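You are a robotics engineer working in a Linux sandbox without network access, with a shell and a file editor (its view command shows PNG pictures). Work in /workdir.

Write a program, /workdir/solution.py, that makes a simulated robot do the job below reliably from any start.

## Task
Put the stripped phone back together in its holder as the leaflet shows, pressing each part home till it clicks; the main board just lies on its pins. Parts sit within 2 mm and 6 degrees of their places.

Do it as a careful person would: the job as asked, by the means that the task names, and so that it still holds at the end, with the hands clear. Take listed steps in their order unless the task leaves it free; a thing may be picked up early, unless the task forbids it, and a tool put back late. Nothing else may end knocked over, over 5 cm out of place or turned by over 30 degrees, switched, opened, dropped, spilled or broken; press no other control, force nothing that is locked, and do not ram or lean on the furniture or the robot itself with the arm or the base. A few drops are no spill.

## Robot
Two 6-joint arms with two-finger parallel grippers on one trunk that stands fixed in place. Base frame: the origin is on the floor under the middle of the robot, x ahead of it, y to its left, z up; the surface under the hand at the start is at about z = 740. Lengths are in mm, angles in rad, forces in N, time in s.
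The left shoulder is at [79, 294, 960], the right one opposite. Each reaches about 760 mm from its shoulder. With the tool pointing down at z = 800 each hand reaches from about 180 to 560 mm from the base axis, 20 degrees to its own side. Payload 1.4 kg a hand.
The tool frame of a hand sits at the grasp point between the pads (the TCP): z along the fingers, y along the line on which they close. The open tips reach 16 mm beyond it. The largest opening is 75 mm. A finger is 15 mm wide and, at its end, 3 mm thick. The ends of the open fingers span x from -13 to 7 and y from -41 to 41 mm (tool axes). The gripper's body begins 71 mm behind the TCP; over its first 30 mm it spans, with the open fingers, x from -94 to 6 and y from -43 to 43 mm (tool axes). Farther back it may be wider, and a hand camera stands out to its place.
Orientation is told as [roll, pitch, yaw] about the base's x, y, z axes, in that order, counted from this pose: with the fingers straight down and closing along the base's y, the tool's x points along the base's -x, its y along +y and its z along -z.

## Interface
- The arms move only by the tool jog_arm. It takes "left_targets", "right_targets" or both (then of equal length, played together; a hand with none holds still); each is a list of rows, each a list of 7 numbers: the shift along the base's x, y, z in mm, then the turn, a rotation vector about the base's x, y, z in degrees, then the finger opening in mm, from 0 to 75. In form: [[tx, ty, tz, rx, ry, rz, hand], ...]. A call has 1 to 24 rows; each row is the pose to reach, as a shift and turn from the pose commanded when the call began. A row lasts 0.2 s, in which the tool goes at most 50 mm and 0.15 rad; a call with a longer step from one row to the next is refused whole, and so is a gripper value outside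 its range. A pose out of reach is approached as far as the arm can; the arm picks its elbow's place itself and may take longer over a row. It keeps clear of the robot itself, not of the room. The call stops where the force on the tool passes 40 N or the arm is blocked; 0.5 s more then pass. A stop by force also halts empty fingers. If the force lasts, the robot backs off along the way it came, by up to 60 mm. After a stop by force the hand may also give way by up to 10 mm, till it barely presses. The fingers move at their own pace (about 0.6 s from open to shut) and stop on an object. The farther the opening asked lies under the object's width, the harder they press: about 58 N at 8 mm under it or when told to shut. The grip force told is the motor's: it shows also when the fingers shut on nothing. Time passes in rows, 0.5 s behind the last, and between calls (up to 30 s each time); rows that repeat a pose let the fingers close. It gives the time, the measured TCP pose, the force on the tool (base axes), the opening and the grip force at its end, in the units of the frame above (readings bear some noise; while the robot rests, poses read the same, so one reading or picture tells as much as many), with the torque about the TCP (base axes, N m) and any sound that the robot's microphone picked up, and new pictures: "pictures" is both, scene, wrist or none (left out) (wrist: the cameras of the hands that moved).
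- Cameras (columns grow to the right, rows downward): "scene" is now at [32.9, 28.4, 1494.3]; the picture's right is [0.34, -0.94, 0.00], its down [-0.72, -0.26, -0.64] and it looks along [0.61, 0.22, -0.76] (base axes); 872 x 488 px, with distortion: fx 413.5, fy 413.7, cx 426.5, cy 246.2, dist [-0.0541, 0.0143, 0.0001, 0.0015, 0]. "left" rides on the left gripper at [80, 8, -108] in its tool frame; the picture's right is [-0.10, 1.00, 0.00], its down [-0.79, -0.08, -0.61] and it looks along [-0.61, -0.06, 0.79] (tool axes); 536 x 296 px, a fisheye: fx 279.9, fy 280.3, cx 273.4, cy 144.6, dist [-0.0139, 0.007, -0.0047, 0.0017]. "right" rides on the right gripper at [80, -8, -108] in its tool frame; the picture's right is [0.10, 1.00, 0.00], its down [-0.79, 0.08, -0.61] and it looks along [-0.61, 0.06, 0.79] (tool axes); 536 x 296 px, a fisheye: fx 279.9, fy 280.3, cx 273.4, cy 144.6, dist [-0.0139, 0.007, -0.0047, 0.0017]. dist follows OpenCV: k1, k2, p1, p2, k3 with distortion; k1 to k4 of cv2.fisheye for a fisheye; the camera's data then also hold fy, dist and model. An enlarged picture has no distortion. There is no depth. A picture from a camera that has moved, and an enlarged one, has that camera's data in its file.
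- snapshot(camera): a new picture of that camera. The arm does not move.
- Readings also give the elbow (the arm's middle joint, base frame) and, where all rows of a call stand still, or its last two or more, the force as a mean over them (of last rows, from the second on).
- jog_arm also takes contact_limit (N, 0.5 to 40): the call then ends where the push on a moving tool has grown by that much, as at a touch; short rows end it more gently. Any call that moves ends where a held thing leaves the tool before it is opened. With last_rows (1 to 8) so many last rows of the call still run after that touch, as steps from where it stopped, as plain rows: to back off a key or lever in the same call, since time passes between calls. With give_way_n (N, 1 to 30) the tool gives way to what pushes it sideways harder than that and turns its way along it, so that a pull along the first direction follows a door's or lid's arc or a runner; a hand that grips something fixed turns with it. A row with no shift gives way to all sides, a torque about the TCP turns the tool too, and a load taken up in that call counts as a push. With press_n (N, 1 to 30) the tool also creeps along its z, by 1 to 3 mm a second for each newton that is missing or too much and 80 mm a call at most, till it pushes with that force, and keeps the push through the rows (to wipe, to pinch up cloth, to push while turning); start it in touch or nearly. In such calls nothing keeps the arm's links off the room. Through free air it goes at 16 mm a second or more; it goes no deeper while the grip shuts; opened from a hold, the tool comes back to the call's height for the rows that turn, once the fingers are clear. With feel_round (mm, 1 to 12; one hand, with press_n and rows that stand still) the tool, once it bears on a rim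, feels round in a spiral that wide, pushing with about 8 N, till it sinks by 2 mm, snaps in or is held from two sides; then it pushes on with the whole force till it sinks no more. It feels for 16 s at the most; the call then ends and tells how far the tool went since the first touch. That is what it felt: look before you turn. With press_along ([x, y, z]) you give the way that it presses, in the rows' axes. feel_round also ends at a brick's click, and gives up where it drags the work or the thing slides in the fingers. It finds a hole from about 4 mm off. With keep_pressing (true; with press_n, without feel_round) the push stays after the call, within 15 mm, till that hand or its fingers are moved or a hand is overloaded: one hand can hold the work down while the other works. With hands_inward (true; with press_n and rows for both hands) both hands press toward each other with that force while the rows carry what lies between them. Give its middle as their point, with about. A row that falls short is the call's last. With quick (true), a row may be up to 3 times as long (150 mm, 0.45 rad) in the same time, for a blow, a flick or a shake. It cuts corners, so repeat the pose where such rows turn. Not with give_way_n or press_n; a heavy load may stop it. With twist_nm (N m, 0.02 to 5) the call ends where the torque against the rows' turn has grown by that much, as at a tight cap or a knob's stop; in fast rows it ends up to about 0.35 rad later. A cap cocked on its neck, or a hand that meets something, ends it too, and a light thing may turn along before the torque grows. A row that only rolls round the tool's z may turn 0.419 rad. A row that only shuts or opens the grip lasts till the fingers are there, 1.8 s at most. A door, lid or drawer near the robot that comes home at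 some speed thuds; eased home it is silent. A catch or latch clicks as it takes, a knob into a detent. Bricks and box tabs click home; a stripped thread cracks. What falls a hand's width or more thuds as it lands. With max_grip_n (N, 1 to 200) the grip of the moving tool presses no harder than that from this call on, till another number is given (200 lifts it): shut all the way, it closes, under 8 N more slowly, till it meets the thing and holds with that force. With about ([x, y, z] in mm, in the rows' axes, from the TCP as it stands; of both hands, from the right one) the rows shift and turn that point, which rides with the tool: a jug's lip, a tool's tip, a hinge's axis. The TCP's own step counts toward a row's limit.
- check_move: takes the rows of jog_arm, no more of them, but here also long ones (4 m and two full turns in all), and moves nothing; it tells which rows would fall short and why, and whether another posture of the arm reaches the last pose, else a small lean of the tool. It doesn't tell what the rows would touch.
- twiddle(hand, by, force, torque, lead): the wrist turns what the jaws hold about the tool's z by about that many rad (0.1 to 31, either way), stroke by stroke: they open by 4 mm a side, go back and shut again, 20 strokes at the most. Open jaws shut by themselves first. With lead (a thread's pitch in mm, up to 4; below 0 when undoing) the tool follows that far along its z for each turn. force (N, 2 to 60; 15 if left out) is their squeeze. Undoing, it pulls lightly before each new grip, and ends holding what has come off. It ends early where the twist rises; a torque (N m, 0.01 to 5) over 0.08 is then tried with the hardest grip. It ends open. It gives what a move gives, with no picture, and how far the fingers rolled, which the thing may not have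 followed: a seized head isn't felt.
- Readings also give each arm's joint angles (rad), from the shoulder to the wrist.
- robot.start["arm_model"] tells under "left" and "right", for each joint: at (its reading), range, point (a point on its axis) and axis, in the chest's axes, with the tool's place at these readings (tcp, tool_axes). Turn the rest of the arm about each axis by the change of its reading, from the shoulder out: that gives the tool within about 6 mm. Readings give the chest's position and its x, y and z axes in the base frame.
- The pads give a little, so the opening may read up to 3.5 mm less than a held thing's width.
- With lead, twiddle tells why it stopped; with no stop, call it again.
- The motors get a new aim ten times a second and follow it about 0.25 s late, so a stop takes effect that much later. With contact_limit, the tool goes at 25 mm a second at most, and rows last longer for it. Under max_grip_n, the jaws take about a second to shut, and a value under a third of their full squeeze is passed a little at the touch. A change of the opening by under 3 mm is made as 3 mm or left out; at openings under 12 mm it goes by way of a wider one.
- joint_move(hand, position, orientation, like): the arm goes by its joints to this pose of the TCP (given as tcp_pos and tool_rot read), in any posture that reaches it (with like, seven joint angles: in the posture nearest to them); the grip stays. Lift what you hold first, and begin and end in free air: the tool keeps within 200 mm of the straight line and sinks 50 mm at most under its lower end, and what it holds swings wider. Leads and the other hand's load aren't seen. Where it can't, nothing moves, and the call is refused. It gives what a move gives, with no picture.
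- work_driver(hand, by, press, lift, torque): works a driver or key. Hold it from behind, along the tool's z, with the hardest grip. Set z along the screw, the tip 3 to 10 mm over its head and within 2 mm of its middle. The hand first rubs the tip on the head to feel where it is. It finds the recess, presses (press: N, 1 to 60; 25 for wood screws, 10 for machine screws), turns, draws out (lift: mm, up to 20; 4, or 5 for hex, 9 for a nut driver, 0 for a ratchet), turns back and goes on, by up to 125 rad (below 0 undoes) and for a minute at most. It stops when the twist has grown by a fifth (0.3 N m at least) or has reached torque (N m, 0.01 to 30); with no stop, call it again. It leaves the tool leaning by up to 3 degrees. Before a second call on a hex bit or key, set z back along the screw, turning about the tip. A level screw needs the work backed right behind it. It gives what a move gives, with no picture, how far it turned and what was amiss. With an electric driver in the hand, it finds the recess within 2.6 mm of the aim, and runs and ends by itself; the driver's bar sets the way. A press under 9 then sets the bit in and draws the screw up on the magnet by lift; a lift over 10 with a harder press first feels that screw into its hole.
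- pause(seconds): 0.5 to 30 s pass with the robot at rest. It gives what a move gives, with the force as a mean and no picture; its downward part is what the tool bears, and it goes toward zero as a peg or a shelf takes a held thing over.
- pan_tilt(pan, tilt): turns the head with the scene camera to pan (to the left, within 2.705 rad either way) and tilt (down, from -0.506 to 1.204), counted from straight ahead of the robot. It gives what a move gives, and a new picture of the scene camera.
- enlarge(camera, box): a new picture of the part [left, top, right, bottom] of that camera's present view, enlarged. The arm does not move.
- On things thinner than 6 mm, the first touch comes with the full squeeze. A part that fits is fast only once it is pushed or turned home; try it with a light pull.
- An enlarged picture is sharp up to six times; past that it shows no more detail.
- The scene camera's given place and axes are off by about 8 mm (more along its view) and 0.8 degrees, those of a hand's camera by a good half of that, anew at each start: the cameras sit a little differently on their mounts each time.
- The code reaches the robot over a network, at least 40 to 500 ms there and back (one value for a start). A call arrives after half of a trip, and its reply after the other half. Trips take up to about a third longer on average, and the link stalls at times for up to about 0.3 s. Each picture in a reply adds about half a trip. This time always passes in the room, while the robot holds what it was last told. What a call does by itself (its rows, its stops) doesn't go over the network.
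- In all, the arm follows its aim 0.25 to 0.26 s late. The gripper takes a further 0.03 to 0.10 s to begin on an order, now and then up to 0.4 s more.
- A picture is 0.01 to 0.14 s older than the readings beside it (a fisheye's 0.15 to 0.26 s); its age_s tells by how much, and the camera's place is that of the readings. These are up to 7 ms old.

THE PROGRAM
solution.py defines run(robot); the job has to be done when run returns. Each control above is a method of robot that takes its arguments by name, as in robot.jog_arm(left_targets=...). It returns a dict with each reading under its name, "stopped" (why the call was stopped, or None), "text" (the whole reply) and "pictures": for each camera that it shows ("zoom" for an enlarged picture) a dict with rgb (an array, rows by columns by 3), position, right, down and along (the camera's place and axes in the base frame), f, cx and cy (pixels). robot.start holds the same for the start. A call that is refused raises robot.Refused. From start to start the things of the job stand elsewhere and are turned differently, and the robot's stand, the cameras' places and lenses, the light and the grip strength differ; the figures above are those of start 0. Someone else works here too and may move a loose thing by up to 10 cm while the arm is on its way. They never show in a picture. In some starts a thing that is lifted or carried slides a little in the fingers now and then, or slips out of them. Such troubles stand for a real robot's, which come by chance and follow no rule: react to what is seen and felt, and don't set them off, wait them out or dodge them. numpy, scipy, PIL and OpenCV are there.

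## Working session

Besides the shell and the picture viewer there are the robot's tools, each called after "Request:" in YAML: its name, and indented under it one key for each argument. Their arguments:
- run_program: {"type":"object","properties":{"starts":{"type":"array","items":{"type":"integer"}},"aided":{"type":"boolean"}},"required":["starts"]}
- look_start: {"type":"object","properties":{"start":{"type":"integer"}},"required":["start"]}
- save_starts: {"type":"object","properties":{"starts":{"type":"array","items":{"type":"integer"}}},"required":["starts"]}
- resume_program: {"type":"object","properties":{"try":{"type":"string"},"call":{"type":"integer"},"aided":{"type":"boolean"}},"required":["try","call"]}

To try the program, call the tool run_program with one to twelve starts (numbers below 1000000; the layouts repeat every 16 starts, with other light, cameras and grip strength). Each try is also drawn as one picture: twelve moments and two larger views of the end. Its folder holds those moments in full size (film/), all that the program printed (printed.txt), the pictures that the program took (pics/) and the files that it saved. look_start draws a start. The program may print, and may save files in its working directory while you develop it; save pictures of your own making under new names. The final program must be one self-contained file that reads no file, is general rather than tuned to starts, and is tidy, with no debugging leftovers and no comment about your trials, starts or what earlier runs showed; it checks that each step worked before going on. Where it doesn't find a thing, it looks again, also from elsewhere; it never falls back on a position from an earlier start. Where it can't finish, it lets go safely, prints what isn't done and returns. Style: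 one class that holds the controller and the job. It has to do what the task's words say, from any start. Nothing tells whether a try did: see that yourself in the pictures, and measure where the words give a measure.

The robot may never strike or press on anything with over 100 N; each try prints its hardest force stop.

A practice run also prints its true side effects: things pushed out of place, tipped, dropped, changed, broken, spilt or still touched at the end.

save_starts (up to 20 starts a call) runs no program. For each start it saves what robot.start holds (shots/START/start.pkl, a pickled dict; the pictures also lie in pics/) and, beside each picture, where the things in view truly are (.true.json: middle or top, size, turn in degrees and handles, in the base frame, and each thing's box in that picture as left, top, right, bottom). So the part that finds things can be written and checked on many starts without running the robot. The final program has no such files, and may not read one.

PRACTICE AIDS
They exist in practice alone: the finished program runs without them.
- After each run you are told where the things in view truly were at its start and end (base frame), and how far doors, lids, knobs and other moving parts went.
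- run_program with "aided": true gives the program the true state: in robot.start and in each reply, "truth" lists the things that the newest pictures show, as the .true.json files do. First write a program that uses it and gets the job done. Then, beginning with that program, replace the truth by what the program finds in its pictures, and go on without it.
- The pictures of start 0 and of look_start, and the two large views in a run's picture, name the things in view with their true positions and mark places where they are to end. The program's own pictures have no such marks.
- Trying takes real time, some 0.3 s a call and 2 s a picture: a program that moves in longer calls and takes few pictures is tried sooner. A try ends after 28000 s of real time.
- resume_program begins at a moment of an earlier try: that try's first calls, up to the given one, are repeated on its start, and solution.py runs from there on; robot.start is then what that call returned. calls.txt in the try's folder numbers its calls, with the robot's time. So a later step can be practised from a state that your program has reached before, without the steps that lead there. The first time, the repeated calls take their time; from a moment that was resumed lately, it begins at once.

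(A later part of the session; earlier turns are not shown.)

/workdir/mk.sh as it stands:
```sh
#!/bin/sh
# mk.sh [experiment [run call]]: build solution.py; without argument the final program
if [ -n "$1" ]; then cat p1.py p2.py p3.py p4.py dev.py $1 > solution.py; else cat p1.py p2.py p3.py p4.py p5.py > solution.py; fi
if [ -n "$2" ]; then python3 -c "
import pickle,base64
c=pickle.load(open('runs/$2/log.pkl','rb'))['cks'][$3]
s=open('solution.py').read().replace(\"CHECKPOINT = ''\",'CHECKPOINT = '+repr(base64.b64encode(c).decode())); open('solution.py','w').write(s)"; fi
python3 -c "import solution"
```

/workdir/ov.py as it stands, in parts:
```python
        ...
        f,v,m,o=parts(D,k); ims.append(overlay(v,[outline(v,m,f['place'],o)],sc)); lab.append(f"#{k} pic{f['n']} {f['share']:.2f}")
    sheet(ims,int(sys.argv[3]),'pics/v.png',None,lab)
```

```bash
cd /workdir && cat p2.py p3.py p5.py; cat dev.py
```

```text
# ------------------------------------------------------------------------------------------ vision

def view_of(picture):
    """An enlarged picture as a pinhole view."""
    return Record(rgb=cv2.GaussianBlur(picture["rgb"].astype(np.float32), (0, 0), 0.8), f=picture["f"],
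                  centre=np.array([picture["cx"], picture["cy"]]), size=np.array(picture["rgb"].shape[1::-1]),
                  given=camera_of(picture))


def camera_of(picture):
    return axes_at([picture["right"], picture["down"], picture["along"]], picture["position"])


def project(view, points):
    return points[..., :2] / np.maximum(points[..., 2:], 5) * view.f + view.centre


def rays_of(view, spots):
    return np.c_[(spots - view.centre) / view.f, np.ones(len(spots))]


def inside(view, spots, margin=5):
    return ((spots > margin) & (spots < view.size - margin)).all(-1)


def render(scene, rays):
    """What the camera's rays meet among (model, pose) pairs: its depth, pair, solid, material and tone."""
    met = Record(depth=np.full(len(rays), 1e6), pair=np.full(len(rays), -1), solid=np.zeros(len(rays), int),
                 material=np.zeros(len(rays), int), shade=np.zeros(len(rays)))
    for index, (model, place) in enumerate(scene):
        back = inv(place)
        depth, solid, level = trace(model, back[None, :3, 3], rays @ back[:3, :3].T)
        near = depth < met.depth
        met.depth[near], met.pair[near], met.solid[near] = depth[near], index, solid[near]
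        met.material[near], met.shade[near] = model.materials[solid[near]], model.shade * (1 - level[near])
    met.tone = TONES[met.material] - np.outer(met.shade, [1, 0, 0])
    return met


def samples_of(view, place, edges, counts):
    """Points on edges that are in the picture, with their spots and normals there and how a twist moves them."""
    edge = np.repeat(np.arange(len(counts)), counts)
    share = (np.arange(len(edge)) - (np.cumsum(counts) - counts)[edge] + 0.5) / counts[edge]
    along = edges[edge, 1] - edges[edge, 0]
    points = edges[edge, 0] + along * share[:, None]
    seen = apply(place, points)
    spots = project(view, seen)
    normals = (project(view, apply(place, points + 1e-3 * along)) - spots)[:, ::-1] * [-1, 1]
    normals /= norm(normals, axis=1, keepdims=True) + 1e-12
    scale = view.f / seen[:, 2]
    pull = np.c_[normals, -(normals * seen[:, :2]).sum(1) / seen[:, 2]] @ place[:3, :3] * scale[:, None]
    samples = Record(edge=edge, points=points, depth=seen[:, 2], spots=spots, normals=normals, scale=scale,
                     slopes=np.c_[pull, np.cross(points, pull)])
    return only(samples, inside(view, spots) & (seen[:, 2] > 30))


def only(record, kept):
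    return Record(**{key: value[kept] for key, value in vars(record).items()})


def outline(view, model, place, others=()):
    """Samples of the model's edges that show, each with the step in tone that is expected across it."""
    ends = project(view, apply(place, model.edges))
    counts = np.clip(norm(ends[:, 1] - ends[:, 0], axis=1) / 8 + 0.82, 0, 80).astype(int)
    samples = samples_of(view, place, model.edges, counts)
    sides = [render([(model, place), *others], rays_of(view, samples.spots + way * samples.normals))
             for way in (-0.4, 0.4)]
    own = [(side.pair == 0) & (side.solid == model.owners[samples.edge]) & (np.abs(side.depth - samples.depth) < 0.8)
           for side in sides]
    hidden = [(side.depth < samples.depth - 0.8) | (MATERIALS[side.material] == "hand") for side in sides]
    samples.step = sides[1].tone - sides[0].tone
    samples.unsure = (SHINY[sides[0].material] | SHINY[sides[1].material]) & (np.abs(samples.step[:, 0]) < 0.7)
    toward = inv(place)[:3, 3] - samples.points
    shaded = (model.feet[samples.edge] & (np.abs(sides[0].depth - sides[1].depth) < 0.6)
              & (toward[:, 2] < 0.9 * norm(toward, axis=1)))
    crease = own[0] & samples.unsure & (np.abs(samples.step[:, 0]) > 0.37)
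    border = (own[0] != own[1]) & (norm(samples.step, axis=1) > 0.2)
    return only(samples, (crease | border) & ~hidden[0] & ~hidden[1] & ~shaded)


def finger_outline(view, opening, place):
    """Samples of the outlines of both fingers, for the tool at that place."""
    edges = np.array([stretch[:2] for stretch in FINGER_OUTLINE]) + [0, opening / 2, 0]
    samples = samples_of(view, place, np.vstack([edges, edges[:, ::-1] * [1, -1, 1]]),
                         np.array([stretch[2] for stretch in FINGER_OUTLINE] * 2))
    samples.step = np.tile([1.0, 0, 0], (len(samples.edge), 1))
    samples.unsure = np.zeros(len(samples.edge), bool)
    return samples


def profiles(view, samples, reach):
    """Across each sample: the offsets, the picture's slope there, and how well that is the expected step."""
    offsets = np.arange(-reach - 1, reach + 1.1)
    lines = samples.spots[:, None] + offsets[:, None] * samples.normals[:, None]
    aside = samples.normals[:, None, ::-1] * [1, -1]
    colours = sum(pixels(view.rgb, lines + way * aside) for way in (-2, 0, 2)) / 3
    tone = tones(colours)
    change = tone[:, 2:] - tone[:, :-2]
    way = samples.step * ~np.outer(samples.unsure, [True, False, False])
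    free = 0.5 * samples.unsure
    match = (change @ way[..., None])[..., 0] + np.abs(change[..., 0]) * free[:, None]
    return offsets[1:-1], colours[:, 2:] - colours[:, :-2], match / np.hypot(norm(way, axis=1), free)[:, None]


def sweep(view, samples, spread, reach):
    """The twist within that spread that lays the samples best on edges, sought three directions at a time."""
    offsets, _, match = profiles(view, samples, reach)
    match = np.clip(match, 0, 0.15) + 0.1 * np.clip(match, 0, 1)
    match = cv2.GaussianBlur(match, (2 * (reach // 4) + 1, 1), reach / 12 + 0.3)
    root = np.linalg.cholesky(spread)
    _, sizes, ways = np.linalg.svd(samples.slopes @ root, full_matrices=False)
    ways = ways @ root.T * np.minimum(3, 0.7 * reach * np.sqrt(len(match)) / (sizes + 1e-9))[:, None]
    grid = np.mgrid[-1:1:17j, -1:1:17j, -1:1:13j].reshape(3, -1).T
    best = np.zeros(6)
    for first, span in ((0, 1), (3, 1), (0, 0.3), (2, 0.4)):
        twists = best + span * grid @ ways[first:first + 3]
        index = np.clip(np.rint(twists @ samples.slopes.T - offsets[0]).astype(int), 0, len(offsets) - 1)
        score = match[np.arange(len(match)), index].mean(1)
        best = twists[np.argmax(score * (1 - 0.01 * ((twists @ inv(spread)) * twists).sum(1)))]
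    return best


def edge_offsets(view, samples, reach):
    """Where the edge within each sample's reach lies, and whether there is one."""
    offsets, slope, match = profiles(view, samples, np.rint(np.max(reach)) + 1)
    rows, far = np.arange(len(match)), np.abs(offsets) / np.rint(reach).reshape(-1, 1)
    peak = np.where(far <= 1, match * np.exp(-0.5 * far ** 2), -9)[:, 1:-1].argmax(1) + 1
    found = match[rows, peak] > 0.04
    height = (slope @ slope[rows, peak][..., None])[..., 0]
    for _ in range(2):
        peak = np.clip(peak + height[rows[:, None], peak[:, None] + [-1, 0, 1]].argmax(1) - 1, 1, len(offsets) - 2)
    before, top, after = (height[rows, peak + k] for k in (-1, 0, 1))
    found &= (top >= before) & (top >= after)
    return offsets[peak] + 0.5 * (before - after) / np.minimum(before - 2 * top + after, -1e-9), found


def fit(view, sampler, guess, spread):
    """Fit the edges that the sampler gives for a pose to the picture, near a guess with that covariance.
    Edges may seem shifted toward their dark side, and the whole thing a little swollen: both are fitted along.
    Gives the pose, its covariance, and the share and number of the samples that agree."""
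    result = Record(place=guess, prior=spread, spread=spread, share=0.0, count=0)
    samples = sampler(guess)
    if len(samples.edge) < 12:
        return result
    reach = min(60, 3 * np.sqrt(np.mean((samples.slopes @ spread) * samples.slopes) * 6))
    place, narrowing = guess, 1.0
    while reach * narrowing > 5 and len(samples.edge) >= 12:
        place = place @ motion(sweep(view, samples, spread * narrowing ** 2, int(reach * narrowing) + 2))
        samples = sampler(place)
        narrowing *= 0.4
    prior = np.diag(np.r_[np.zeros(6), 4.0, 200.0])
    prior[:6, :6] = inv(spread)
    for stage, units in enumerate((4.5, 3, 3)):
        if len(samples.edge) < 12:
            return result
        unit = np.maximum(1, 0.18 * samples.scale)
        reach = np.rint(units * unit)
        offsets, found = edge_offsets(view, samples, reach)
        outward = samples.points - samples.points.mean(0)
        matrix = np.c_[samples.slopes, -np.tanh(3 * samples.step[:, 0]) * ~samples.unsure,
                       (samples.slopes[:, :3] * outward).sum(1) / norm(outward, axis=1).mean()]
        start = np.r_[twist_of(inv(place) @ guess), 0, 0]
        noise = 0.25 + np.bincount(samples.edge)[samples.edge] * ((0.04 * samples.scale) ** 2 + 0.02)
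        change = np.zeros(8)
        for width in (1, 0.6, 0.4, 0.3, 0.3, 0.3):
            weights = found / (1 + ((offsets - matrix @ change) / (width * reach)) ** 2) ** 2 / noise
            information = matrix.T * weights @ matrix
            change = solve(information + prior, matrix.T @ (weights * offsets) + prior @ start)
        place = place @ motion(change[:6])
        agree = found & (np.abs(offsets - matrix @ change) < 1.2 * unit)
        samples = sampler(place) if stage == 0 else moved(samples, change[:6])
    return Record(place=place, prior=spread, spread=inv(information + prior)[:6, :6], share=agree.mean(),
                  count=len(agree))


def moved(samples, twist):
    samples.spots = samples.spots + samples.normals * (samples.slopes @ twist)[:, None]
    return samples


def evidence(view, model, place, others):
    """How well the model at that place explains what the other things leave unexplained there, up to 1."""
    spots = project(view, apply(place, model.edges.reshape(-1, 3)))
    margin = 0.2 * np.ptp(spots, axis=0)
    grid = np.dstack(np.meshgrid(*np.linspace(spots.min(0) - margin, spots.max(0) + margin, 40).T))
    shown = inside(view, grid).ravel()
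    rays = rays_of(view, grid.reshape(-1, 2)[shown])
    there, absent = render([(model, place), *others], rays), render(others, rays)
    own = there.pair == 0
    if own.sum() < 100 or own.all():
        return 0.0
    seen = tones(pixels(view.rgb, grid)).reshape(-1, 3)[shown]
    seen -= np.clip(np.median((seen - there.tone)[~own], axis=0), -0.3, 0.3)
    for met in (there, absent):
        faces = (met.pair * len(COLOURS) + met.material) * 2 + (met.shade > 0.2)
        for face in np.unique(faces[SHINY[met.material]]):
            met.tone[faces == face] += np.clip(np.median((seen - met.tone)[faces == face], axis=0), -0.5, 0.5)
    misfits = [np.tanh((((seen - met.tone) * [1, 0.7, 0.7]) ** 2).sum(1) / 0.6) for met in (there, absent)]
    return 1 - (misfits[0].mean() + 0.02) / (misfits[1].mean() + 0.02)


def mosaic(view, tiles):
    """A view, magnified and overlaid with closer ones from the same place."""
    zoom = tiles[0].f / view.f
    rgb = cv2.resize(view.rgb, None, fx=zoom, fy=zoom)
    whole = Record(rgb=rgb, f=tiles[0].f, centre=(view.centre + 0.5) * zoom - 0.5, size=np.array(rgb.shape[1::-1]),
                   given=view.given)
    for tile in tiles:
        ratio = whole.f / tile.f
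        cv2.warpAffine(tile.rgb, np.c_[ratio * np.eye(2), whole.centre - ratio * tile.centre], tuple(whole.size),
                       rgb, borderMode=cv2.BORDER_TRANSPARENT)
    return whole


def search(view, item, middle, span, swing=np.pi, count=1):
    """The likeliest poses of an item that lies on the level of a pose, within a span of it: the picture is
    laid flat on the item's top and matched with a drawing of the item, turned all ways."""
    cell = min(item.size[:2].mean() / 20, 2.5)
    half = int(norm(item.size[:2]) / 2 / cell + 7)
    level = middle @ pose(z=item.size[2])

    def grid(nx, ny):
        y, x = np.mgrid[-ny:ny + 1, -nx:nx + 1] * cell
        return apply(level, np.dstack([x, y, 0 * x]))

    steps = (np.array(span) / cell).astype(int)
    spots = project(view, grid(*steps + half))
    blur = 0.35 * cell * view.f / level[2, 3]
    flat = cv2.GaussianBlur(tones(pixels(cv2.GaussianBlur(view.rgb, (0, 0), blur), spots)), (0, 0), 0.6)
    slope = np.array(np.gradient(flat, axis=(0, 1))) * inside(view, spots, 2)[..., None]
    slope /= np.sqrt((slope ** 2).sum((0, 3), keepdims=True) + 0.05 ** 2)
    feature = -(np.gradient(slope[0], axis=0) + np.gradient(slope[1], axis=1)).astype(np.float32)
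    rays = grid(half, half).reshape(-1, 3)
    best = np.zeros(2 * steps[::-1] + 1, np.float32)
    angles = np.zeros_like(best)
    swing = min(swing, np.pi / item.turns) if item.turns else 0
    for angle in np.linspace(-swing, swing, 2 * int(np.ceil(swing / 0.132)) + 1):
        met = render([(item.model, middle @ pose(yaw=angle))], rays)
        for gleam in (0.4, -0.5) if SHINY[item.model.materials[0]] else (0,):
            drawing = met.tone - TONES[0] + np.outer(SHINY[met.material], [gleam, 0, 0])
            drawing = cv2.GaussianBlur(drawing.reshape(2 * half + 1, -1, 3).astype(np.float32), (0, 0), 0.7)
            weight = np.sqrt((np.array(np.gradient(drawing, axis=(0, 1))) ** 2).sum((0, 3))).sum()
            score = cv2.matchTemplate(feature, drawing, cv2.TM_CCORR) / weight
            angles[score > best] = angle
            best = np.maximum(best, score)
    found = []
    for _ in range(count):
        _, score, _, (x, y) = cv2.minMaxLoc(best)
        found.append((score, middle @ pose(*(np.array([x, y]) - steps) * cell, 0, angles[y, x])))
        cv2.circle(best, (x, y), 8, 0, -1)
    return found


# -------------------------------------------------------------------------------------- kinematics

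JOINTS = [0, 1, 3, 4, 5, 6]
SHOULDER = np.arange(6) == 1
STIFFNESS = np.array([80, 80, 85, 16, 8, 8]) * 1e3
FRICTION = np.array([[17, 60, 32, 21, 18, 21], [17, 47, 30, 21, 18, 21]]) * 1e-3
SCATTER = np.array([1.5, 4.0, 6.0, 2.8, 1.8, 1.6]) * 1e-3
PULSE_SHARE = np.array([0.42, 0.62, 0.58, 0.42, 0.37, 0.37])
SLIDING_SHARE = np.array([0.3, 0.5, 0.4, 0.55, 0.55, 0.5])


def forward(arm, angles):
    """The tool's pose in the base frame, and the twist of the TCP for each joint."""
    chain, axes, points = arm.chest, [], []
    for axis, point, turn in zip(arm.axes, arm.points, angles - arm.zero):
        axes.append(chain[:3, :3] @ axis)
        points.append(apply(chain, point))
        step = motion([0, 0, 0, *axis * turn])
        step[:3, 3] = point - step[:3, :3] @ point
        chain = chain @ step
    tool = chain @ arm.tool
    return tool, np.vstack([np.cross(axes, tool[:3, 3] - points).T, np.transpose(axes)])


def shift_and_turn(start, end):
    return np.r_[end[:3, 3] - start[:3, 3], twist_of(end @ inv(start))[3:]]


def backward(arm, target, angles=(0.3, 0.8, 1.3, 0.8, 1.57, 0)):
    """The joint angles for a pose in the base frame, or None."""
    angles, weights = np.array(angles, float), np.repeat([1, 200], 3)
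    for _ in range(40):
        tool, jacobian = forward(arm, angles)
        error, jacobian = weights * shift_and_turn(tool, target), jacobian * weights[:, None]
        if norm(error) < 0.01:
            return angles
        step = solve(jacobian.T @ jacobian + 20 * np.eye(6), jacobian.T @ error)
        angles = angles + step * min(1, 0.4 / np.abs(step).max())
        angles[2] = max(angles[2], 0.05)
    return None


def leeway(arm, angles):
    """How far the joints are from the ends of their working range; the elbow needs three times as much."""
    if angles is None:
        return -1.0
    return (np.minimum(angles - arm.low, arm.high - angles) / [1, 1, 3, 1, 1, 1]).min()


def tool_read(reading, name):
    turn = Rotation.from_euler("xyz", reading[name + "_tool_rot"]).as_matrix() @ np.diag([-1, 1, -1])
    return axes_at(turn.T, reading[name + "_tcp_pos"])


def run(robot):
    PhoneAssembly(robot).run()


import pickle, time, base64, traceback
CHECKPOINT = ''
np.set_printoptions(precision=2, suppress=True, linewidth=200)
NAMES = {'main board': 'main board', 'shield': 'processor shield', 'camera': 'camera unit', 'earpiece': 'earpiece unit', 'charging port': 'charging port unit',
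         'loudspeaker': 'loudspeaker unit', 'motor': 'vibration motor', 'battery': 'slim battery', 'back cover': 'back cover'}


class Counting:
    def __init__(s, robot):
        s.r = robot; s.start = robot.start; s.Refused = robot.Refused; s.calls = 0; s.zooms = 0; s.truth = {}; s.log = []; s.real = []
    def __getattr__(s, k):
        def call(**kw):
            t = time.time(); r = getattr(s.r, k)(**kw); s.real.append(time.time() - t); s.calls += 1; s.zooms += k == 'enlarge'
            for t in r.get('truth') or []: s.truth[t['name']] = t
            s.log.append((k, kw, {a: b for a, b in r.items() if a != 'pictures'}))
            return r
        return call


def fmt(w):
    if isinstance(w, tuple): return '(' + ' '.join(map(fmt, w)) + ')'
    if isinstance(w, np.ndarray) and w.shape == (6,): return '[' + ' '.join(f'{v:.1f}' for v in w * [1, 1, 1, 57.3, 57.3, 57.3]) + ']'
    if isinstance(w, (float, np.floating)): return f'{w:.2f}'
    return str(w)


class Dev(PhoneAssembly):
    def __init__(s, robot):
        s.fits = []; s.t0 = time.time(); s.moves = []; s.cks = {}; s.extra = []
        if CHECKPOINT:
            s.__dict__.update(pickle.loads(base64.b64decode(CHECKPOINT))); s.robot = Counting(robot); s.robot.calls = s.call0
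            if s.__dict__.get('plan') and s.plan.arm.load and np.allclose(s.plan.arm.load.goal, PARTS[s.plan.arm.load.name].seat): s.plan.arm.load.goal = PARTS[s.plan.arm.load.name].seat
        else: super().__init__(Counting(robot))
    def keep(s):
        d = {k: v for k, v in s.__dict__.items() if k not in ('robot', 'fits', 't0', 'moves', 'cks', 'extra')}
        d['reading'] = {k: v for k, v in s.reading.items() if k != 'pictures'}; d['call0'] = s.robot.calls
        s.cks[s.robot.calls] = pickle.dumps(d)
    def true(s, name):
        t = s.robot.truth.get(NAMES[name]); return ('true', t['centre'], t['yaw'], t.get('tilt'), t['foot_top_z']) if t else ''
    def note(s, *w):
        print(f'[{s.robot.calls} {s.reading["time"]:.0f}s]', *map(fmt, w))
    def next_step(s, name):
        s.keep(); s.note('-- step', name); super().next_step(name)
    def match(s, view, name, others, guess, *priors):
        r = super().match(view, name, others, guess, *priors); prior = r.prior
        keys = {id(s.phone): 'holder', id(FINGER): 'finger', id(PALM): 'palm', **{id(p.model): n for n, p in PARTS.items()}}
        s.fits.append(dict(n=s.robot.zooms - 1, call=s.robot.calls, name=name, done=tuple(s.done), others=[(keys.get(id(m), m), p) for m, p in others], guess=guess, prior=prior, place=r.place, share=r.share))
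        s.note(f'    fit#{len(s.fits) - 1}', (name or 'H') + ('' if prior is priors[0] else ' WIDE'), r.share, r.count, twist_of(inv(guess) @ r.place), 'sd', np.sqrt(np.diag(r.spread))[:3])
        return r
    def nudge(s, arm, step):
        before = s.joints(arm); fr = arm.friction.copy()
        super().nudge(arm, step)
        s.moves.append((arm.name, step, s.joints(arm) - before, fr, s.robot.calls))
    def take(s, reading):
        super().take(reading)
        if reading.get('heard'): s.note('HEARD', reading['heard'])
        if reading.get('stopped'): s.note('STOPPED', reading['stopped'], [s.width(a) for a in s.arms])
    def line_up(s, arm, held, goal, weights, tolerance, above=0.0):
        c = s.robot.calls
        try: super().line_up(arm, held, goal, weights, tolerance, above)
        finally: s.note('  lined', s.robot.calls - c, s.offset(arm, held, goal))
    def make_plan(s, name):
        t = time.process_time(); p = super().make_plan(name)
        s.note('PLAN', name, p.arm.name, round(np.degrees(p.turn)), round(np.degrees(p.lean)), p.total, 'from', twist_of(p.start), 'to', twist_of(p.goal), 'cpu', time.process_time() - t); return p
    def close_on(s, arm, name):
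        try: super().close_on(arm, name)
        finally: s.note('  gripped', [(r[arm.name + '_opening'], r[arm.name + '_gripper_force']) for _, _, r in s.robot.log[-2:]], s.offset(arm, inv(s.plan.tool) @ s.plan.frame, s.places[name] @ s.plan.frame))
    def touch_down(s, arm, held, goal, shake=True):
        super().touch_down(arm, held, goal, shake); s.note('  down', s.offset(arm, held, goal), s.reading[arm.name + '_contact_force'])
    def look_over(s, arm, name):
        v = super().look_over(arm, name)
        if arm.load: s.note('  seen', s.offset(arm, arm.load.place, PARTS[name].seat), s.true(name))
        return v
    def inspect(s, arm, name):
        super().inspect(arm, name); s.note('  INSPECTED', twist_of(inv(PARTS[name].seat) @ s.places[name]), s.astray(name, s.places[name]), s.true(name))
    def play(s, arm, path, opening=None, **o):
        super().play(arm, path, opening, **o)
        f = s.reading.get(arm.name + '_mean force')
        if f and f[2] > 12: s.note('  force', f, ((arm.command - arm.angles) * 1e3).round().astype(int).tolist())
    def calibrate(s, arm):
        super().calibrate(arm); s.note('CALIBRATED', s.state[:4], (s.state[arm.offsets] * 1e3).round().astype(int).tolist(), s.state[arm.slack])
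    def find(s, name):
        super().find(name); s.note('FOUND', name, twist_of(s.places[name]), s.true(name))
    def save(s):
        s.keep()
        pickle.dump(dict(fits=s.fits, moves=s.moves, log=s.robot.log, state=s.state, extra=s.extra, cks=s.cks, real=s.robot.real), open('log.pkl', 'wb'))
        print('calls', s.robot.calls, 'zooms', s.robot.zooms, 'sim', s.reading['time'], 'real', round(time.time() - s.t0), 'cpu', round(time.process_time()))
```

```bash
cd /workdir && cp p1.py p1_v9.py && cp p2.py p2_v9.py && cp p4.py p4_v9.py && ./mk.sh && awk 'length>120' solution.py | wc -l && wc -l solution.py && python3 -m pyflakes solution.py 2>&1 | head; grep -n "open(\|pickle\|truth" solution.py
```

```text
0
1499 solution.py
python3.13: No module named pyflakes
```

Request:
run_program:
  starts: [68,69,70,71,72,73,74,75,76,77,78,79]

```text
start 68: the program ran to its end; ended at 757 s after 441 calls; force stops 0; side effects: none; picture: runs/032_start68/film.png
truly, at the start (base frame, mm): main board middle [464.0, 155.0, 756.0], turned -80.0 degrees; processor shield middle [535.0, 80.0, 756.0], turned -58.0 degrees; camera unit middle [595.0, 80.0, 758.0], turned -108.0 degrees; earpiece unit middle [600.0, -130.0, 757.0], turned -78.0 degrees; charging port unit middle [540.0, -133.0, 757.0], turned -160.0 degrees; loudspeaker unit middle [480.0, -130.0, 757.0], turned -65.0 degrees; vibration motor middle [475.0, 80.0, 757.0], turned -90.0 degrees; slim battery middle [560.0, -210.0, 757.0], turned -106.0 degrees; back cover middle [578.0, 165.0, 751.0], turned -90.0 degrees; clamped phone frame middle [530.0, -25.0, 765.0], turned -90.0 degrees; beige job board middle [530.0, -25.0, 748.0], turned -90.0 degrees
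truly, at the end (base frame, mm): main board middle [559.0, -25.0, 781.0], turned -90.0 degrees; processor shield middle [559.0, -25.0, 783.0], turned -91.0 degrees; camera unit middle [582.0, -10.0, 781.0], turned -90.0 degrees; charging port unit middle [479.0, -25.0, 780.0], turned -89.0 degrees; loudspeaker unit middle [480.0, -42.0, 780.0], turned -90.0 degrees; vibration motor middle [479.0, -8.0, 780.0], turned -90.0 degrees; slim battery middle [518.0, -25.0, 781.0], turned -90.0 degrees; back cover middle [531.0, -25.0, 782.0], turned -90.0 degrees
With the shield: it is not clear how it sits in the fingers.
With the shield: it is not clear how it sits in the fingers.
The phone is back together.

start 69: the program ran to its end; ended at 1018 s after 558 calls; force stops 0; side effects: none; picture: runs/032_start69/film.png
truly, at the start (base frame, mm): main board middle [464.0, 155.0, 756.0], turned -80.0 degrees; processor shield middle [535.0, 80.0, 756.0], turned -58.0 degrees; camera unit middle [595.0, 80.0, 758.0], turned -108.0 degrees; earpiece unit middle [600.0, -130.0, 757.0], turned -78.0 degrees; charging port unit middle [540.0, -133.0, 757.0], turned -160.0 degrees; loudspeaker unit middle [480.0, -130.0, 757.0], turned -65.0 degrees; vibration motor middle [475.0, 80.0, 757.0], turned -90.0 degrees; slim battery middle [560.0, -210.0, 757.0], turned -106.0 degrees; back cover middle [578.0, 165.0, 751.0], turned -90.0 degrees; clamped phone frame middle [530.0, -25.0, 765.0], turned -90.0 degrees; beige job board middle [530.0, -25.0, 748.0], turned -90.0 degrees
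truly, at the end (base frame, mm): main board middle [559.0, -25.0, 781.0], turned -90.0 degrees; processor shield middle [559.0, -25.0, 783.0], turned -90.0 degrees; camera unit middle [582.0, -10.0, 781.0], turned -90.0 degrees; charging port unit middle [479.0, -25.0, 780.0], turned -90.0 degrees; loudspeaker unit middle [480.0, -42.0, 780.0], turned -89.0 degrees; vibration motor middle [479.0, -8.0, 780.0], turned -92.0 degrees; slim battery middle [518.0, -25.0, 781.0], turned -90.0 degrees; back cover middle [531.0, -25.0, 782.0], turned -90.0 degrees
With the shield: it is not clear how it sits in the fingers.
With the shield: it is not clear how it sits in the fingers.
The phone is back together.

start 70: the program ran to its end; ended at 949 s after 551 calls; force stops 0; side effects: none; picture: runs/032_start70/film.png
truly, at the start (base frame, mm): main board middle [464.0, 155.0, 756.0], turned -80.0 degrees; processor shield middle [535.0, 80.0, 756.0], turned -58.0 degrees; camera unit middle [595.0, 80.0, 758.0], turned -108.0 degrees; earpiece unit middle [600.0, -130.0, 757.0], turned -78.0 degrees; charging port unit middle [540.0, -133.0, 757.0], turned -160.0 degrees; loudspeaker unit middle [480.0, -130.0, 757.0], turned -65.0 degrees; vibration motor middle [475.0, 80.0, 757.0], turned -90.0 degrees; slim battery middle [560.0, -210.0, 757.0], turned -106.0 degrees; back cover middle [578.0, 165.0, 751.0], turned -90.0 degrees; clamped phone frame middle [530.0, -25.0, 765.0], turned -90.0 degrees; beige job board middle [530.0, -25.0, 748.0], turned -90.0 degrees
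truly, at the end (base frame, mm): main board middle [559.0, -25.0, 781.0], turned -90.0 degrees; camera unit middle [581.0, -10.0, 781.0], turned -90.0 degrees; earpiece unit middle [584.0, -38.0, 780.0], turned -91.0 degrees; charging port unit middle [478.0, -25.0, 780.0], turned -91.0 degrees; loudspeaker unit middle [479.0, -42.0, 780.0], turned -90.0 degrees; slim battery middle [517.0, -25.0, 781.0], turned -90.0 degrees; back cover middle [530.0, -25.0, 782.0], turned -90.0 degrees
With the shield: it has slipped out of the fingers.
With the shield: it is not where it was.
With the shield: it is not where it was.
With the shield: it is not where it was.
With the shield: it is not where it was.
With the shield: it is not where it was.
With the shield: it is not where it was.
With the shield: it is not where it was.
The phone is back together.

start 71: the program ran to its end; ended at 866 s after 527 calls; force stops 0; side effects: none; picture: runs/032_start71/film.png
truly, at the start (base frame, mm): main board middle [464.0, 155.0, 756.0], turned -80.0 degrees; processor shield middle [535.0, 80.0, 756.0], turned -58.0 degrees; camera unit middle [595.0, 80.0, 758.0], turned -108.0 degrees; earpiece unit middle [600.0, -130.0, 757.0], turned -78.0 degrees; charging port unit middle [540.0, -133.0, 757.0], turned -160.0 degrees; loudspeaker unit middle [480.0, -130.0, 757.0], turned -65.0 degrees; vibration motor middle [475.0, 80.0, 757.0], turned -90.0 degrees; slim battery middle [560.0, -210.0, 757.0], turned -106.0 degrees; back cover middle [578.0, 165.0, 751.0], turned -90.0 degrees; clamped phone frame middle [530.0, -25.0, 765.0], turned -90.0 degrees; beige job board middle [530.0, -25.0, 748.0], turned -90.0 degrees
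truly, at the end (base frame, mm): main board middle [559.0, -25.0, 781.0], turned -90.0 degrees; processor shield middle [559.0, -25.0, 783.0], turned -90.0 degrees; camera unit middle [582.0, -10.0, 781.0], turned -90.0 degrees; loudspeaker unit middle [480.0, -42.0, 780.0], turned -89.0 degrees; vibration motor middle [479.0, -8.0, 780.0], turned -89.0 degrees; slim battery middle [518.0, -25.0, 781.0], turned -90.0 degrees; back cover middle [531.0, -25.0, 782.0], turned -90.0 degrees
With the shield: it is not clear how it sits in the fingers.
With the shield: it has slipped out of the fingers.
The phone is back together.

start 72: the program ran to its end; ended at 682 s after 464 calls; force stops 0; side effects: none; picture: runs/032_start72/film.png
truly, at the start (base frame, mm): main board middle [464.0, 155.0, 756.0], turned -80.0 degrees; processor shield middle [535.0, 80.0, 756.0], turned -58.0 degrees; camera unit middle [595.0, 80.0, 758.0], turned -108.0 degrees; earpiece unit middle [600.0, -130.0, 757.0], turned -78.0 degrees; charging port unit middle [540.0, -133.0, 757.0], turned -160.0 degrees; loudspeaker unit middle [480.0, -130.0, 757.0], turned -65.0 degrees; vibration motor middle [475.0, 80.0, 757.0], turned -90.0 degrees; slim battery middle [560.0, -210.0, 757.0], turned -106.0 degrees; back cover middle [566.0, 185.0, 751.0], turned 12.0 degrees; clamped phone frame middle [530.0, -25.0, 765.0], turned -90.0 degrees; beige job board middle [530.0, -25.0, 748.0], turned -90.0 degrees
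truly, at the end (base frame, mm): main board middle [559.0, -25.0, 781.0], turned -90.0 degrees; processor shield middle [559.0, -25.0, 783.0], turned -89.0 degrees; camera unit middle [582.0, -10.0, 781.0], turned -90.0 degrees; loudspeaker unit middle [480.0, -42.0, 780.0], turned -90.0 degrees; vibration motor middle [479.0, -8.0, 780.0], turned -92.0 degrees; slim battery middle [518.0, -25.0, 781.0], turned -90.0 degrees; back cover middle [531.0, -25.0, 782.0], turned -90.0 degrees
The phone is back together.

start 73: the program ran to its end; ended at 604 s after 414 calls; force stops 0; side effects: none; picture: runs/032_start73/film.png
truly, at the start (base frame, mm): main board middle [464.0, 155.0, 756.0], turned -80.0 degrees; processor shield middle [535.0, 80.0, 756.0], turned -58.0 degrees; camera unit middle [595.0, 80.0, 758.0], turned -108.0 degrees; earpiece unit middle [600.0, -130.0, 757.0], turned -78.0 degrees; charging port unit middle [540.0, -133.0, 757.0], turned -160.0 degrees; loudspeaker unit middle [480.0, -130.0, 757.0], turned -65.0 degrees; vibration motor middle [475.0, 80.0, 757.0], turned -90.0 degrees; slim battery middle [560.0, -210.0, 757.0], turned -106.0 degrees; back cover middle [578.0, 165.0, 751.0], turned -90.0 degrees; clamped phone frame middle [530.0, -25.0, 765.0], turned -90.0 degrees; beige job board middle [530.0, -25.0, 748.0], turned -90.0 degrees
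truly, at the end (base frame, mm): main board middle [559.0, -25.0, 781.0], turned -90.0 degrees; processor shield middle [559.0, -25.0, 783.0], turned -90.0 degrees; camera unit middle [581.0, -10.0, 781.0], turned -90.0 degrees; charging port unit middle [478.0, -25.0, 780.0], turned -90.0 degrees; loudspeaker unit middle [479.0, -42.0, 780.0], turned -89.0 degrees; vibration motor middle [478.0, -7.0, 780.0], turned -90.0 degrees; slim battery middle [517.0, -25.0, 781.0], turned -90.0 degrees; back cover middle [530.0, -25.0, 782.0], turned -90.0 degrees
The phone is back together.

start 74: the program ran to its end; ended at 699 s after 475 calls; force stops 0; side effects: none; picture: runs/032_start74/film.png
truly, at the start (base frame, mm): main board middle [464.0, 155.0, 756.0], turned -80.0 degrees; processor shield middle [535.0, 80.0, 756.0], turned -58.0 degrees; camera unit middle [595.0, 80.0, 758.0], turned -108.0 degrees; earpiece unit middle [600.0, -130.0, 757.0], turned -78.0 degrees; charging port unit middle [540.0, -133.0, 757.0], turned -160.0 degrees; loudspeaker unit middle [480.0, -130.0, 757.0], turned -65.0 degrees; vibration motor middle [475.0, 80.0, 757.0], turned -90.0 degrees; slim battery middle [560.0, -210.0, 757.0], turned -106.0 degrees; back cover middle [583.0, 187.0, 751.0], turned -56.0 degrees; clamped phone frame middle [530.0, -25.0, 765.0], turned -90.0 degrees; beige job board middle [530.0, -25.0, 748.0], turned -90.0 degrees
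truly, at the end (base frame, mm): main board middle [559.0, -25.0, 781.0], turned -90.0 degrees; earpiece unit middle [584.0, -38.0, 780.0], turned -90.0 degrees; charging port unit middle [478.0, -25.0, 780.0], turned -90.0 degrees; loudspeaker unit middle [479.0, -42.0, 780.0], turned -89.0 degrees; slim battery middle [517.0, -25.0, 781.0], turned -90.0 degrees; back cover middle [530.0, -25.0, 782.0], turned -90.0 degrees
With the back cover: it has slipped out of the fingers.
The phone is back together.

start 75: the program ran to its end; ended at 742 s after 462 calls; force stops 0; side effects: none; picture: runs/032_start75/film.png
truly, at the start (base frame, mm): main board middle [464.0, 155.0, 756.0], turned -80.0 degrees; processor shield middle [535.0, 80.0, 756.0], turned -58.0 degrees; camera unit middle [595.0, 80.0, 758.0], turned -108.0 degrees; earpiece unit middle [600.0, -130.0, 757.0], turned -78.0 degrees; charging port unit middle [540.0, -133.0, 757.0], turned -160.0 degrees; loudspeaker unit middle [480.0, -130.0, 757.0], turned -65.0 degrees; vibration motor middle [475.0, 80.0, 757.0], turned -90.0 degrees; slim battery middle [560.0, -210.0, 757.0], turned -106.0 degrees; back cover middle [578.0, 165.0, 751.0], turned -90.0 degrees; clamped phone frame middle [530.0, -25.0, 765.0], turned -90.0 degrees; beige job board middle [530.0, -25.0, 748.0], turned -90.0 degrees
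truly, at the end (base frame, mm): main board middle [559.0, -25.0, 781.0], turned -90.0 degrees; camera unit middle [582.0, -10.0, 781.0], turned -90.0 degrees; earpiece unit middle [584.0, -38.0, 780.0], turned -90.0 degrees; charging port unit middle [479.0, -25.0, 780.0], turned -89.0 degrees; loudspeaker unit middle [480.0, -42.0, 780.0], turned -89.0 degrees; slim battery middle [518.0, -25.0, 781.0], turned -90.0 degrees; back cover middle [531.0, -25.0, 782.0], turned -90.0 degrees
The phone is back together.

start 76: the program ran to its end; ended at 844 s after 615 calls; force stops 0; side effects: none; picture: runs/032_start76/film.png
truly, at the start (base frame, mm): main board middle [464.0, 155.0, 756.0], turned -80.0 degrees; processor shield middle [535.0, 80.0, 756.0], turned -58.0 degrees; camera unit middle [595.0, 80.0, 758.0], turned -108.0 degrees; earpiece unit middle [600.0, -130.0, 757.0], turned -78.0 degrees; charging port unit middle [540.0, -133.0, 757.0], turned -160.0 degrees; loudspeaker unit middle [480.0, -130.0, 757.0], turned -65.0 degrees; vibration motor middle [475.0, 80.0, 757.0], turned -90.0 degrees; slim battery middle [560.0, -210.0, 757.0], turned -106.0 degrees; back cover middle [578.0, 165.0, 751.0], turned -90.0 degrees; clamped phone frame middle [530.0, -25.0, 765.0], turned -90.0 degrees; beige job board middle [530.0, -25.0, 748.0], turned -90.0 degrees
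truly, at the end (base frame, mm): main board middle [559.0, -25.0, 781.0], turned -90.0 degrees; processor shield middle [559.0, -25.0, 783.0], turned -89.0 degrees; camera unit middle [582.0, -10.0, 781.0], turned -90.0 degrees; loudspeaker unit middle [480.0, -42.0, 780.0], turned -91.0 degrees; vibration motor middle [479.0, -8.0, 780.0], turned -89.0 degrees; slim battery middle [518.0, -25.0, 781.0], turned -90.0 degrees; back cover middle [531.0, -25.0, 782.0], turned -90.0 degrees
With the earpiece: it is not to be seen in its seat.
With the earpiece: it does not find its guides.
The phone is back together.

start 77: the program ran to its end; ended at 737 s after 479 calls; force stops 0; side effects: none; picture: runs/032_start77/film.png
truly, at the start (base frame, mm): main board middle [464.0, 155.0, 756.0], turned -80.0 degrees; processor shield middle [535.0, 80.0, 756.0], turned -58.0 degrees; camera unit middle [595.0, 80.0, 758.0], turned -108.0 degrees; earpiece unit middle [600.0, -130.0, 757.0], turned -78.0 degrees; charging port unit middle [540.0, -133.0, 757.0], turned -160.0 degrees; loudspeaker unit middle [480.0, -130.0, 757.0], turned -65.0 degrees; vibration motor middle [475.0, 80.0, 757.0], turned -90.0 degrees; slim battery middle [560.0, -210.0, 757.0], turned -106.0 degrees; back cover middle [572.0, 181.0, 751.0], turned 83.0 degrees; clamped phone frame middle [530.0, -25.0, 765.0], turned -90.0 degrees; beige job board middle [530.0, -25.0, 748.0], turned -90.0 degrees
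truly, at the end (base frame, mm): main board middle [559.0, -24.0, 781.0], turned -90.0 degrees; camera unit middle [581.0, -10.0, 781.0], turned -90.0 degrees; earpiece unit middle [584.0, -38.0, 780.0], turned -90.0 degrees; charging port unit middle [478.0, -25.0, 780.0], turned -91.0 degrees; loudspeaker unit middle [479.0, -42.0, 780.0], turned -90.0 degrees; slim battery middle [517.0, -25.0, 781.0], turned -90.0 degrees; back cover middle [530.0, -25.0, 782.0], turned -90.0 degrees
With the shield: it is not clear how it sits in the fingers.
With the shield: it is not clear how it sits in the fingers.
The phone is back together.

start 78: the program ran to its end; ended at 783 s after 526 calls; force stops 0; side effects: none; picture: runs/032_start78/film.png
truly, at the start (base frame, mm): main board middle [464.0, 105.0, 756.0], turned -80.0 degrees; processor shield middle [535.0, 30.0, 756.0], turned -58.0 degrees; camera unit middle [595.0, 30.0, 758.0], turned -108.0 degrees; earpiece unit middle [600.0, -180.0, 757.0], turned -78.0 degrees; charging port unit middle [540.0, -183.0, 757.0], turned -160.0 degrees; loudspeaker unit middle [480.0, -180.0, 757.0], turned -65.0 degrees; vibration motor middle [475.0, 30.0, 757.0], turned -90.0 degrees; slim battery middle [560.0, -260.0, 757.0], turned -106.0 degrees; back cover middle [547.0, 130.0, 751.0], turned -14.0 degrees; clamped phone frame middle [530.0, -75.0, 765.0], turned -90.0 degrees; beige job board middle [530.0, -75.0, 748.0], turned -90.0 degrees
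truly, at the end (base frame, mm): main board middle [559.0, -75.0, 781.0], turned -90.0 degrees; processor shield middle [559.0, -75.0, 783.0], turned -90.0 degrees; camera unit middle [581.0, -60.0, 781.0], turned -89.0 degrees; charging port unit middle [478.0, -75.0, 780.0], turned -89.0 degrees; loudspeaker unit middle [479.0, -92.0, 780.0], turned -90.0 degrees; vibration motor middle [478.0, -57.0, 780.0], turned 70.0 degrees; slim battery middle [517.0, -75.0, 781.0], turned -90.0 degrees; back cover middle [530.0, -75.0, 782.0], turned -90.0 degrees; clamped phone frame middle [530.0, -75.0, 765.0], turned -90.0 degrees
With the shield: it is not clear how it sits in the fingers.
With the shield: it is not clear how it sits in the fingers.
With the back cover: the right arm was stopped.
The phone is back together.

start 79: the program ran to its end; ended at 1251 s after 737 calls; force stops 0; side effects: none; picture: runs/032_start79/film.png
truly, at the start (base frame, mm): main board middle [464.0, 155.0, 756.0], turned -80.0 degrees; processor shield middle [535.0, 80.0, 756.0], turned -58.0 degrees; camera unit middle [595.0, 80.0, 758.0], turned -108.0 degrees; earpiece unit middle [600.0, -130.0, 757.0], turned -78.0 degrees; charging port unit middle [540.0, -133.0, 757.0], turned -160.0 degrees; loudspeaker unit middle [480.0, -130.0, 757.0], turned -65.0 degrees; vibration motor middle [475.0, 80.0, 757.0], turned -90.0 degrees; slim battery middle [560.0, -210.0, 757.0], turned -106.0 degrees; back cover middle [560.0, 176.0, 751.0], turned -90.0 degrees; clamped phone frame middle [530.0, -25.0, 765.0], turned -90.0 degrees; beige job board middle [530.0, -25.0, 748.0], turned -90.0 degrees
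truly, at the end (base frame, mm): main board middle [559.0, -25.0, 781.0], turned -90.0 degrees; earpiece unit middle [584.0, -38.0, 780.0], turned -91.0 degrees; charging port unit middle [479.0, -25.0, 780.0], turned -90.0 degrees; loudspeaker unit middle [480.0, -42.0, 780.0], turned -90.0 degrees; slim battery middle [518.0, -25.0, 781.0], turned -90.0 degrees; back cover middle [531.0, -25.0, 782.0], turned -90.0 degrees
With the shield: it is not where it was.
With the shield: it is not where it was.
With the shield: it is out of reach.
With the shield: it is not where it was.
With the shield: it is out of reach.
With the shield: it is not where it was.
With the shield: it is not where it was.
With the shield: it is not where it was.
With the shield: it is not where it was.
With the shield: it is not where it was.
The phone is back together.
```

```bash
cd /workdir && ls runs/032_start70 runs/032_start70/film && ls runs/032_start70/pics | wc -l && head -c 1500 runs/032_start70/calls.txt; for s in 68 69 70 71 72 73 74 75 76 77 78 79; do echo $s $(grep -c . runs/032_start$s/calls.txt) $(grep -o "snap" runs/032_start$s/calls.txt | wc -l); done
```

```text
runs/032_start70:
calls.txt
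film
film.png
pics
printed.txt
solution.py

runs/032_start70/film:
00_0s.png
01_51s.png
02_95s.png
03_151s.png
04_213s.png
05_298s.png
06_410s.png
07_521s.png
08_612s.png
09_723s.png
10_849s.png
11_949s.png
224
1 0.8 s joint_move
2 1.6 s joint_move
3 4.5 s jog_arm
4 6.1 s jog_arm
5 7.3 s pan_tilt
6 9.4 s enlarge
7 9.7 s enlarge
8 9.9 s enlarge
9 24.1 s jog_arm
10 25.0 s jog_arm
11 25.1 s enlarge
12 27.2 s jog_arm
13 28.2 s jog_arm
14 28.3 s enlarge
15 34.6 s jog_arm
16 35.4 s jog_arm
17 35.5 s enlarge
18 38.6 s jog_arm
19 39.4 s jog_arm
20 39.6 s enlarge
21 45.5 s jog_arm
22 46.6 s jog_arm
23 50.0 s jog_arm
24 51.1 s jog_arm
25 51.2 s enlarge
26 53.5 s jog_arm
27 54.3 s jog_arm
28 54.4 s enlarge
29 60.8 s jog_arm
30 61.6 s jog_arm
31 61.8 s enlarge
32 64.5 s jog_arm
33 65.4 s jog_arm
34 65.5 s enlarge
35 69.9 s jog_arm
36 70.7 s jog_arm
37 70.8 s enlarge
38 72.1 s jog_arm
39 73.0 s jog_arm
40 73.8 s jog_arm
41 75.3 s jog_arm
42 76.3 s jog_arm
43 77.3 s jog_arm
44 78.4 s jog_arm
45 79.2 s jog_arm
46 83.7 s jog_arm
47 84.9 s jog_arm
48 87.3 s jog_arm
49 88.2 s jog_arm
50 88.3 s enlarge
51 90.2 s jog_arm
52 91.3 s jog_arm
53 92.1 s jog_arm
54 93.2 s jog_arm
55 94.0 s jog_arm
56 95.2 s jog_arm
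57 96.2 s jog_arm
58 97.1 s jog_arm
59 97.2 s enlarge
60 98.7 s jog_arm
61 99.5 s jog_arm
62 102.6 s jog_arm
63 103.4 s jog_arm
64 103.5 s enlarge
65 105.2 s jog_arm
66 106.6 s jog_arm
67 107.5 s jog_arm
68 108.3 s jog_arm
69 108.4 s enlarge
70 112.9 s jog_arm
71 114.5 s jog_arm
72 115.3 s jog_arm
73 117.5 s jog_arm
74 119.1 s jog_arm
75 120.6 s jog_arm
76 122.0 s jog_arm
77 128.7 s jog_arm
78 134.2 s jog_arm
79 135.2 s jog_arm
80 136.0 s jog_arm
81 136.2 s enlarge
82 137.8 s jog_arm
83 138.6 s jo68 441 0
69 558 0
70 551 0
71 527 0
72 464 0
73 414 0
74 475 0
75 462 0
76 615 0
77 479 0
78 526 0
79 737 0
```

View /workdir/runs/032_start79/film.png

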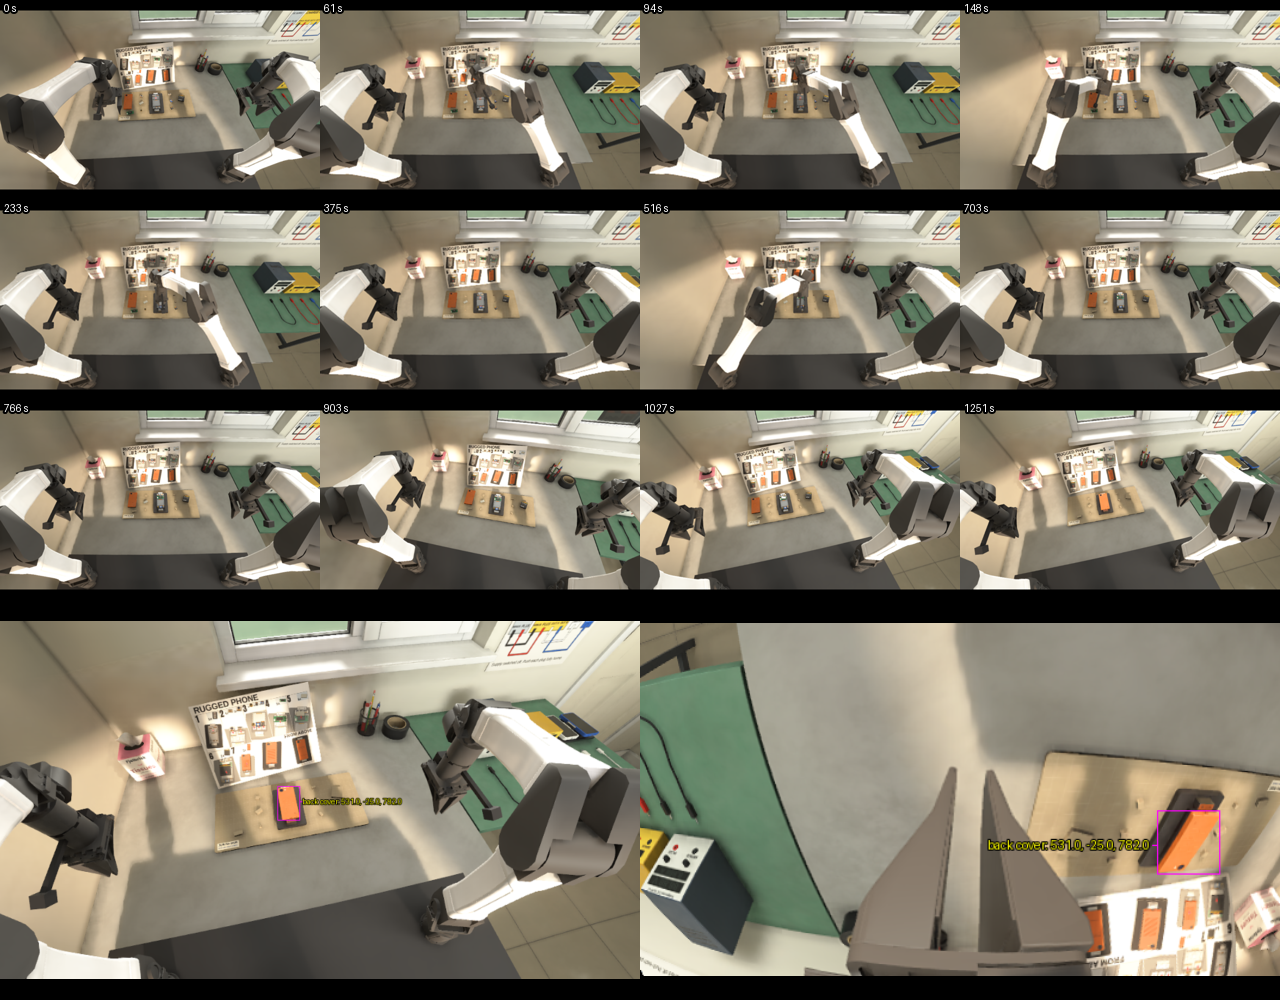

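```bash
cd /workdir && ls runs/032_start79/pics | grep png | tail -22 | tr '\n' ' '; cat > last.py <<'EOF'
import sys,glob,cv2,numpy as np
# last.py run n0 n1 cols size : montage of pictures n0..n1 (python slice) of a run
run=sys.argv[1]; fs=sorted(glob.glob(f'runs/{run}/pics/*.png'))
a,b=int(sys.argv[2]),int(sys.argv[3]); cols=int(sys.argv[4]); S=int(sys.argv[5])
fs=fs[a:b if b else None]
T=[]
for f in fs:
    im=cv2.imread(f); k=S/max(im.shape[:2]); im=cv2.resize(im,None,fx=k,fy=k,interpolation=cv2.INTER_AREA)
    t=np.zeros((S,S,3),np.uint8); t[:im.shape[0],:im.shape[1]]=im[:S,:S]
    cv2.putText(t,f.split('/')[-1][:-4],(3,14),0,0.45,(255,0,255),1); T.append(t)
while len(T)%cols: T.append(np.zeros_like(T[0]))
cv2.imwrite('pics/v.png',np.vstack([np.hstack(T[i:i+cols]) for i in range(0,len(T),cols)]))
EOF
python3 last.py 032_start79 -24 0 6 300
```

```text
631_zoom.png 635_zoom.png 636_zoom.png 638_scene.png 639_zoom.png 640_zoom.png 641_zoom.png 645_zoom.png 660_zoom.png 666_zoom.png 682_zoom.png 687_zoom.png 699_zoom.png 711_zoom.png 717_zoom.png 724_zoom.png 728_zoom.png 743_zoom.png 756_zoom.png 764_zoom.png 772_zoom.png 776_zoom.png 
```

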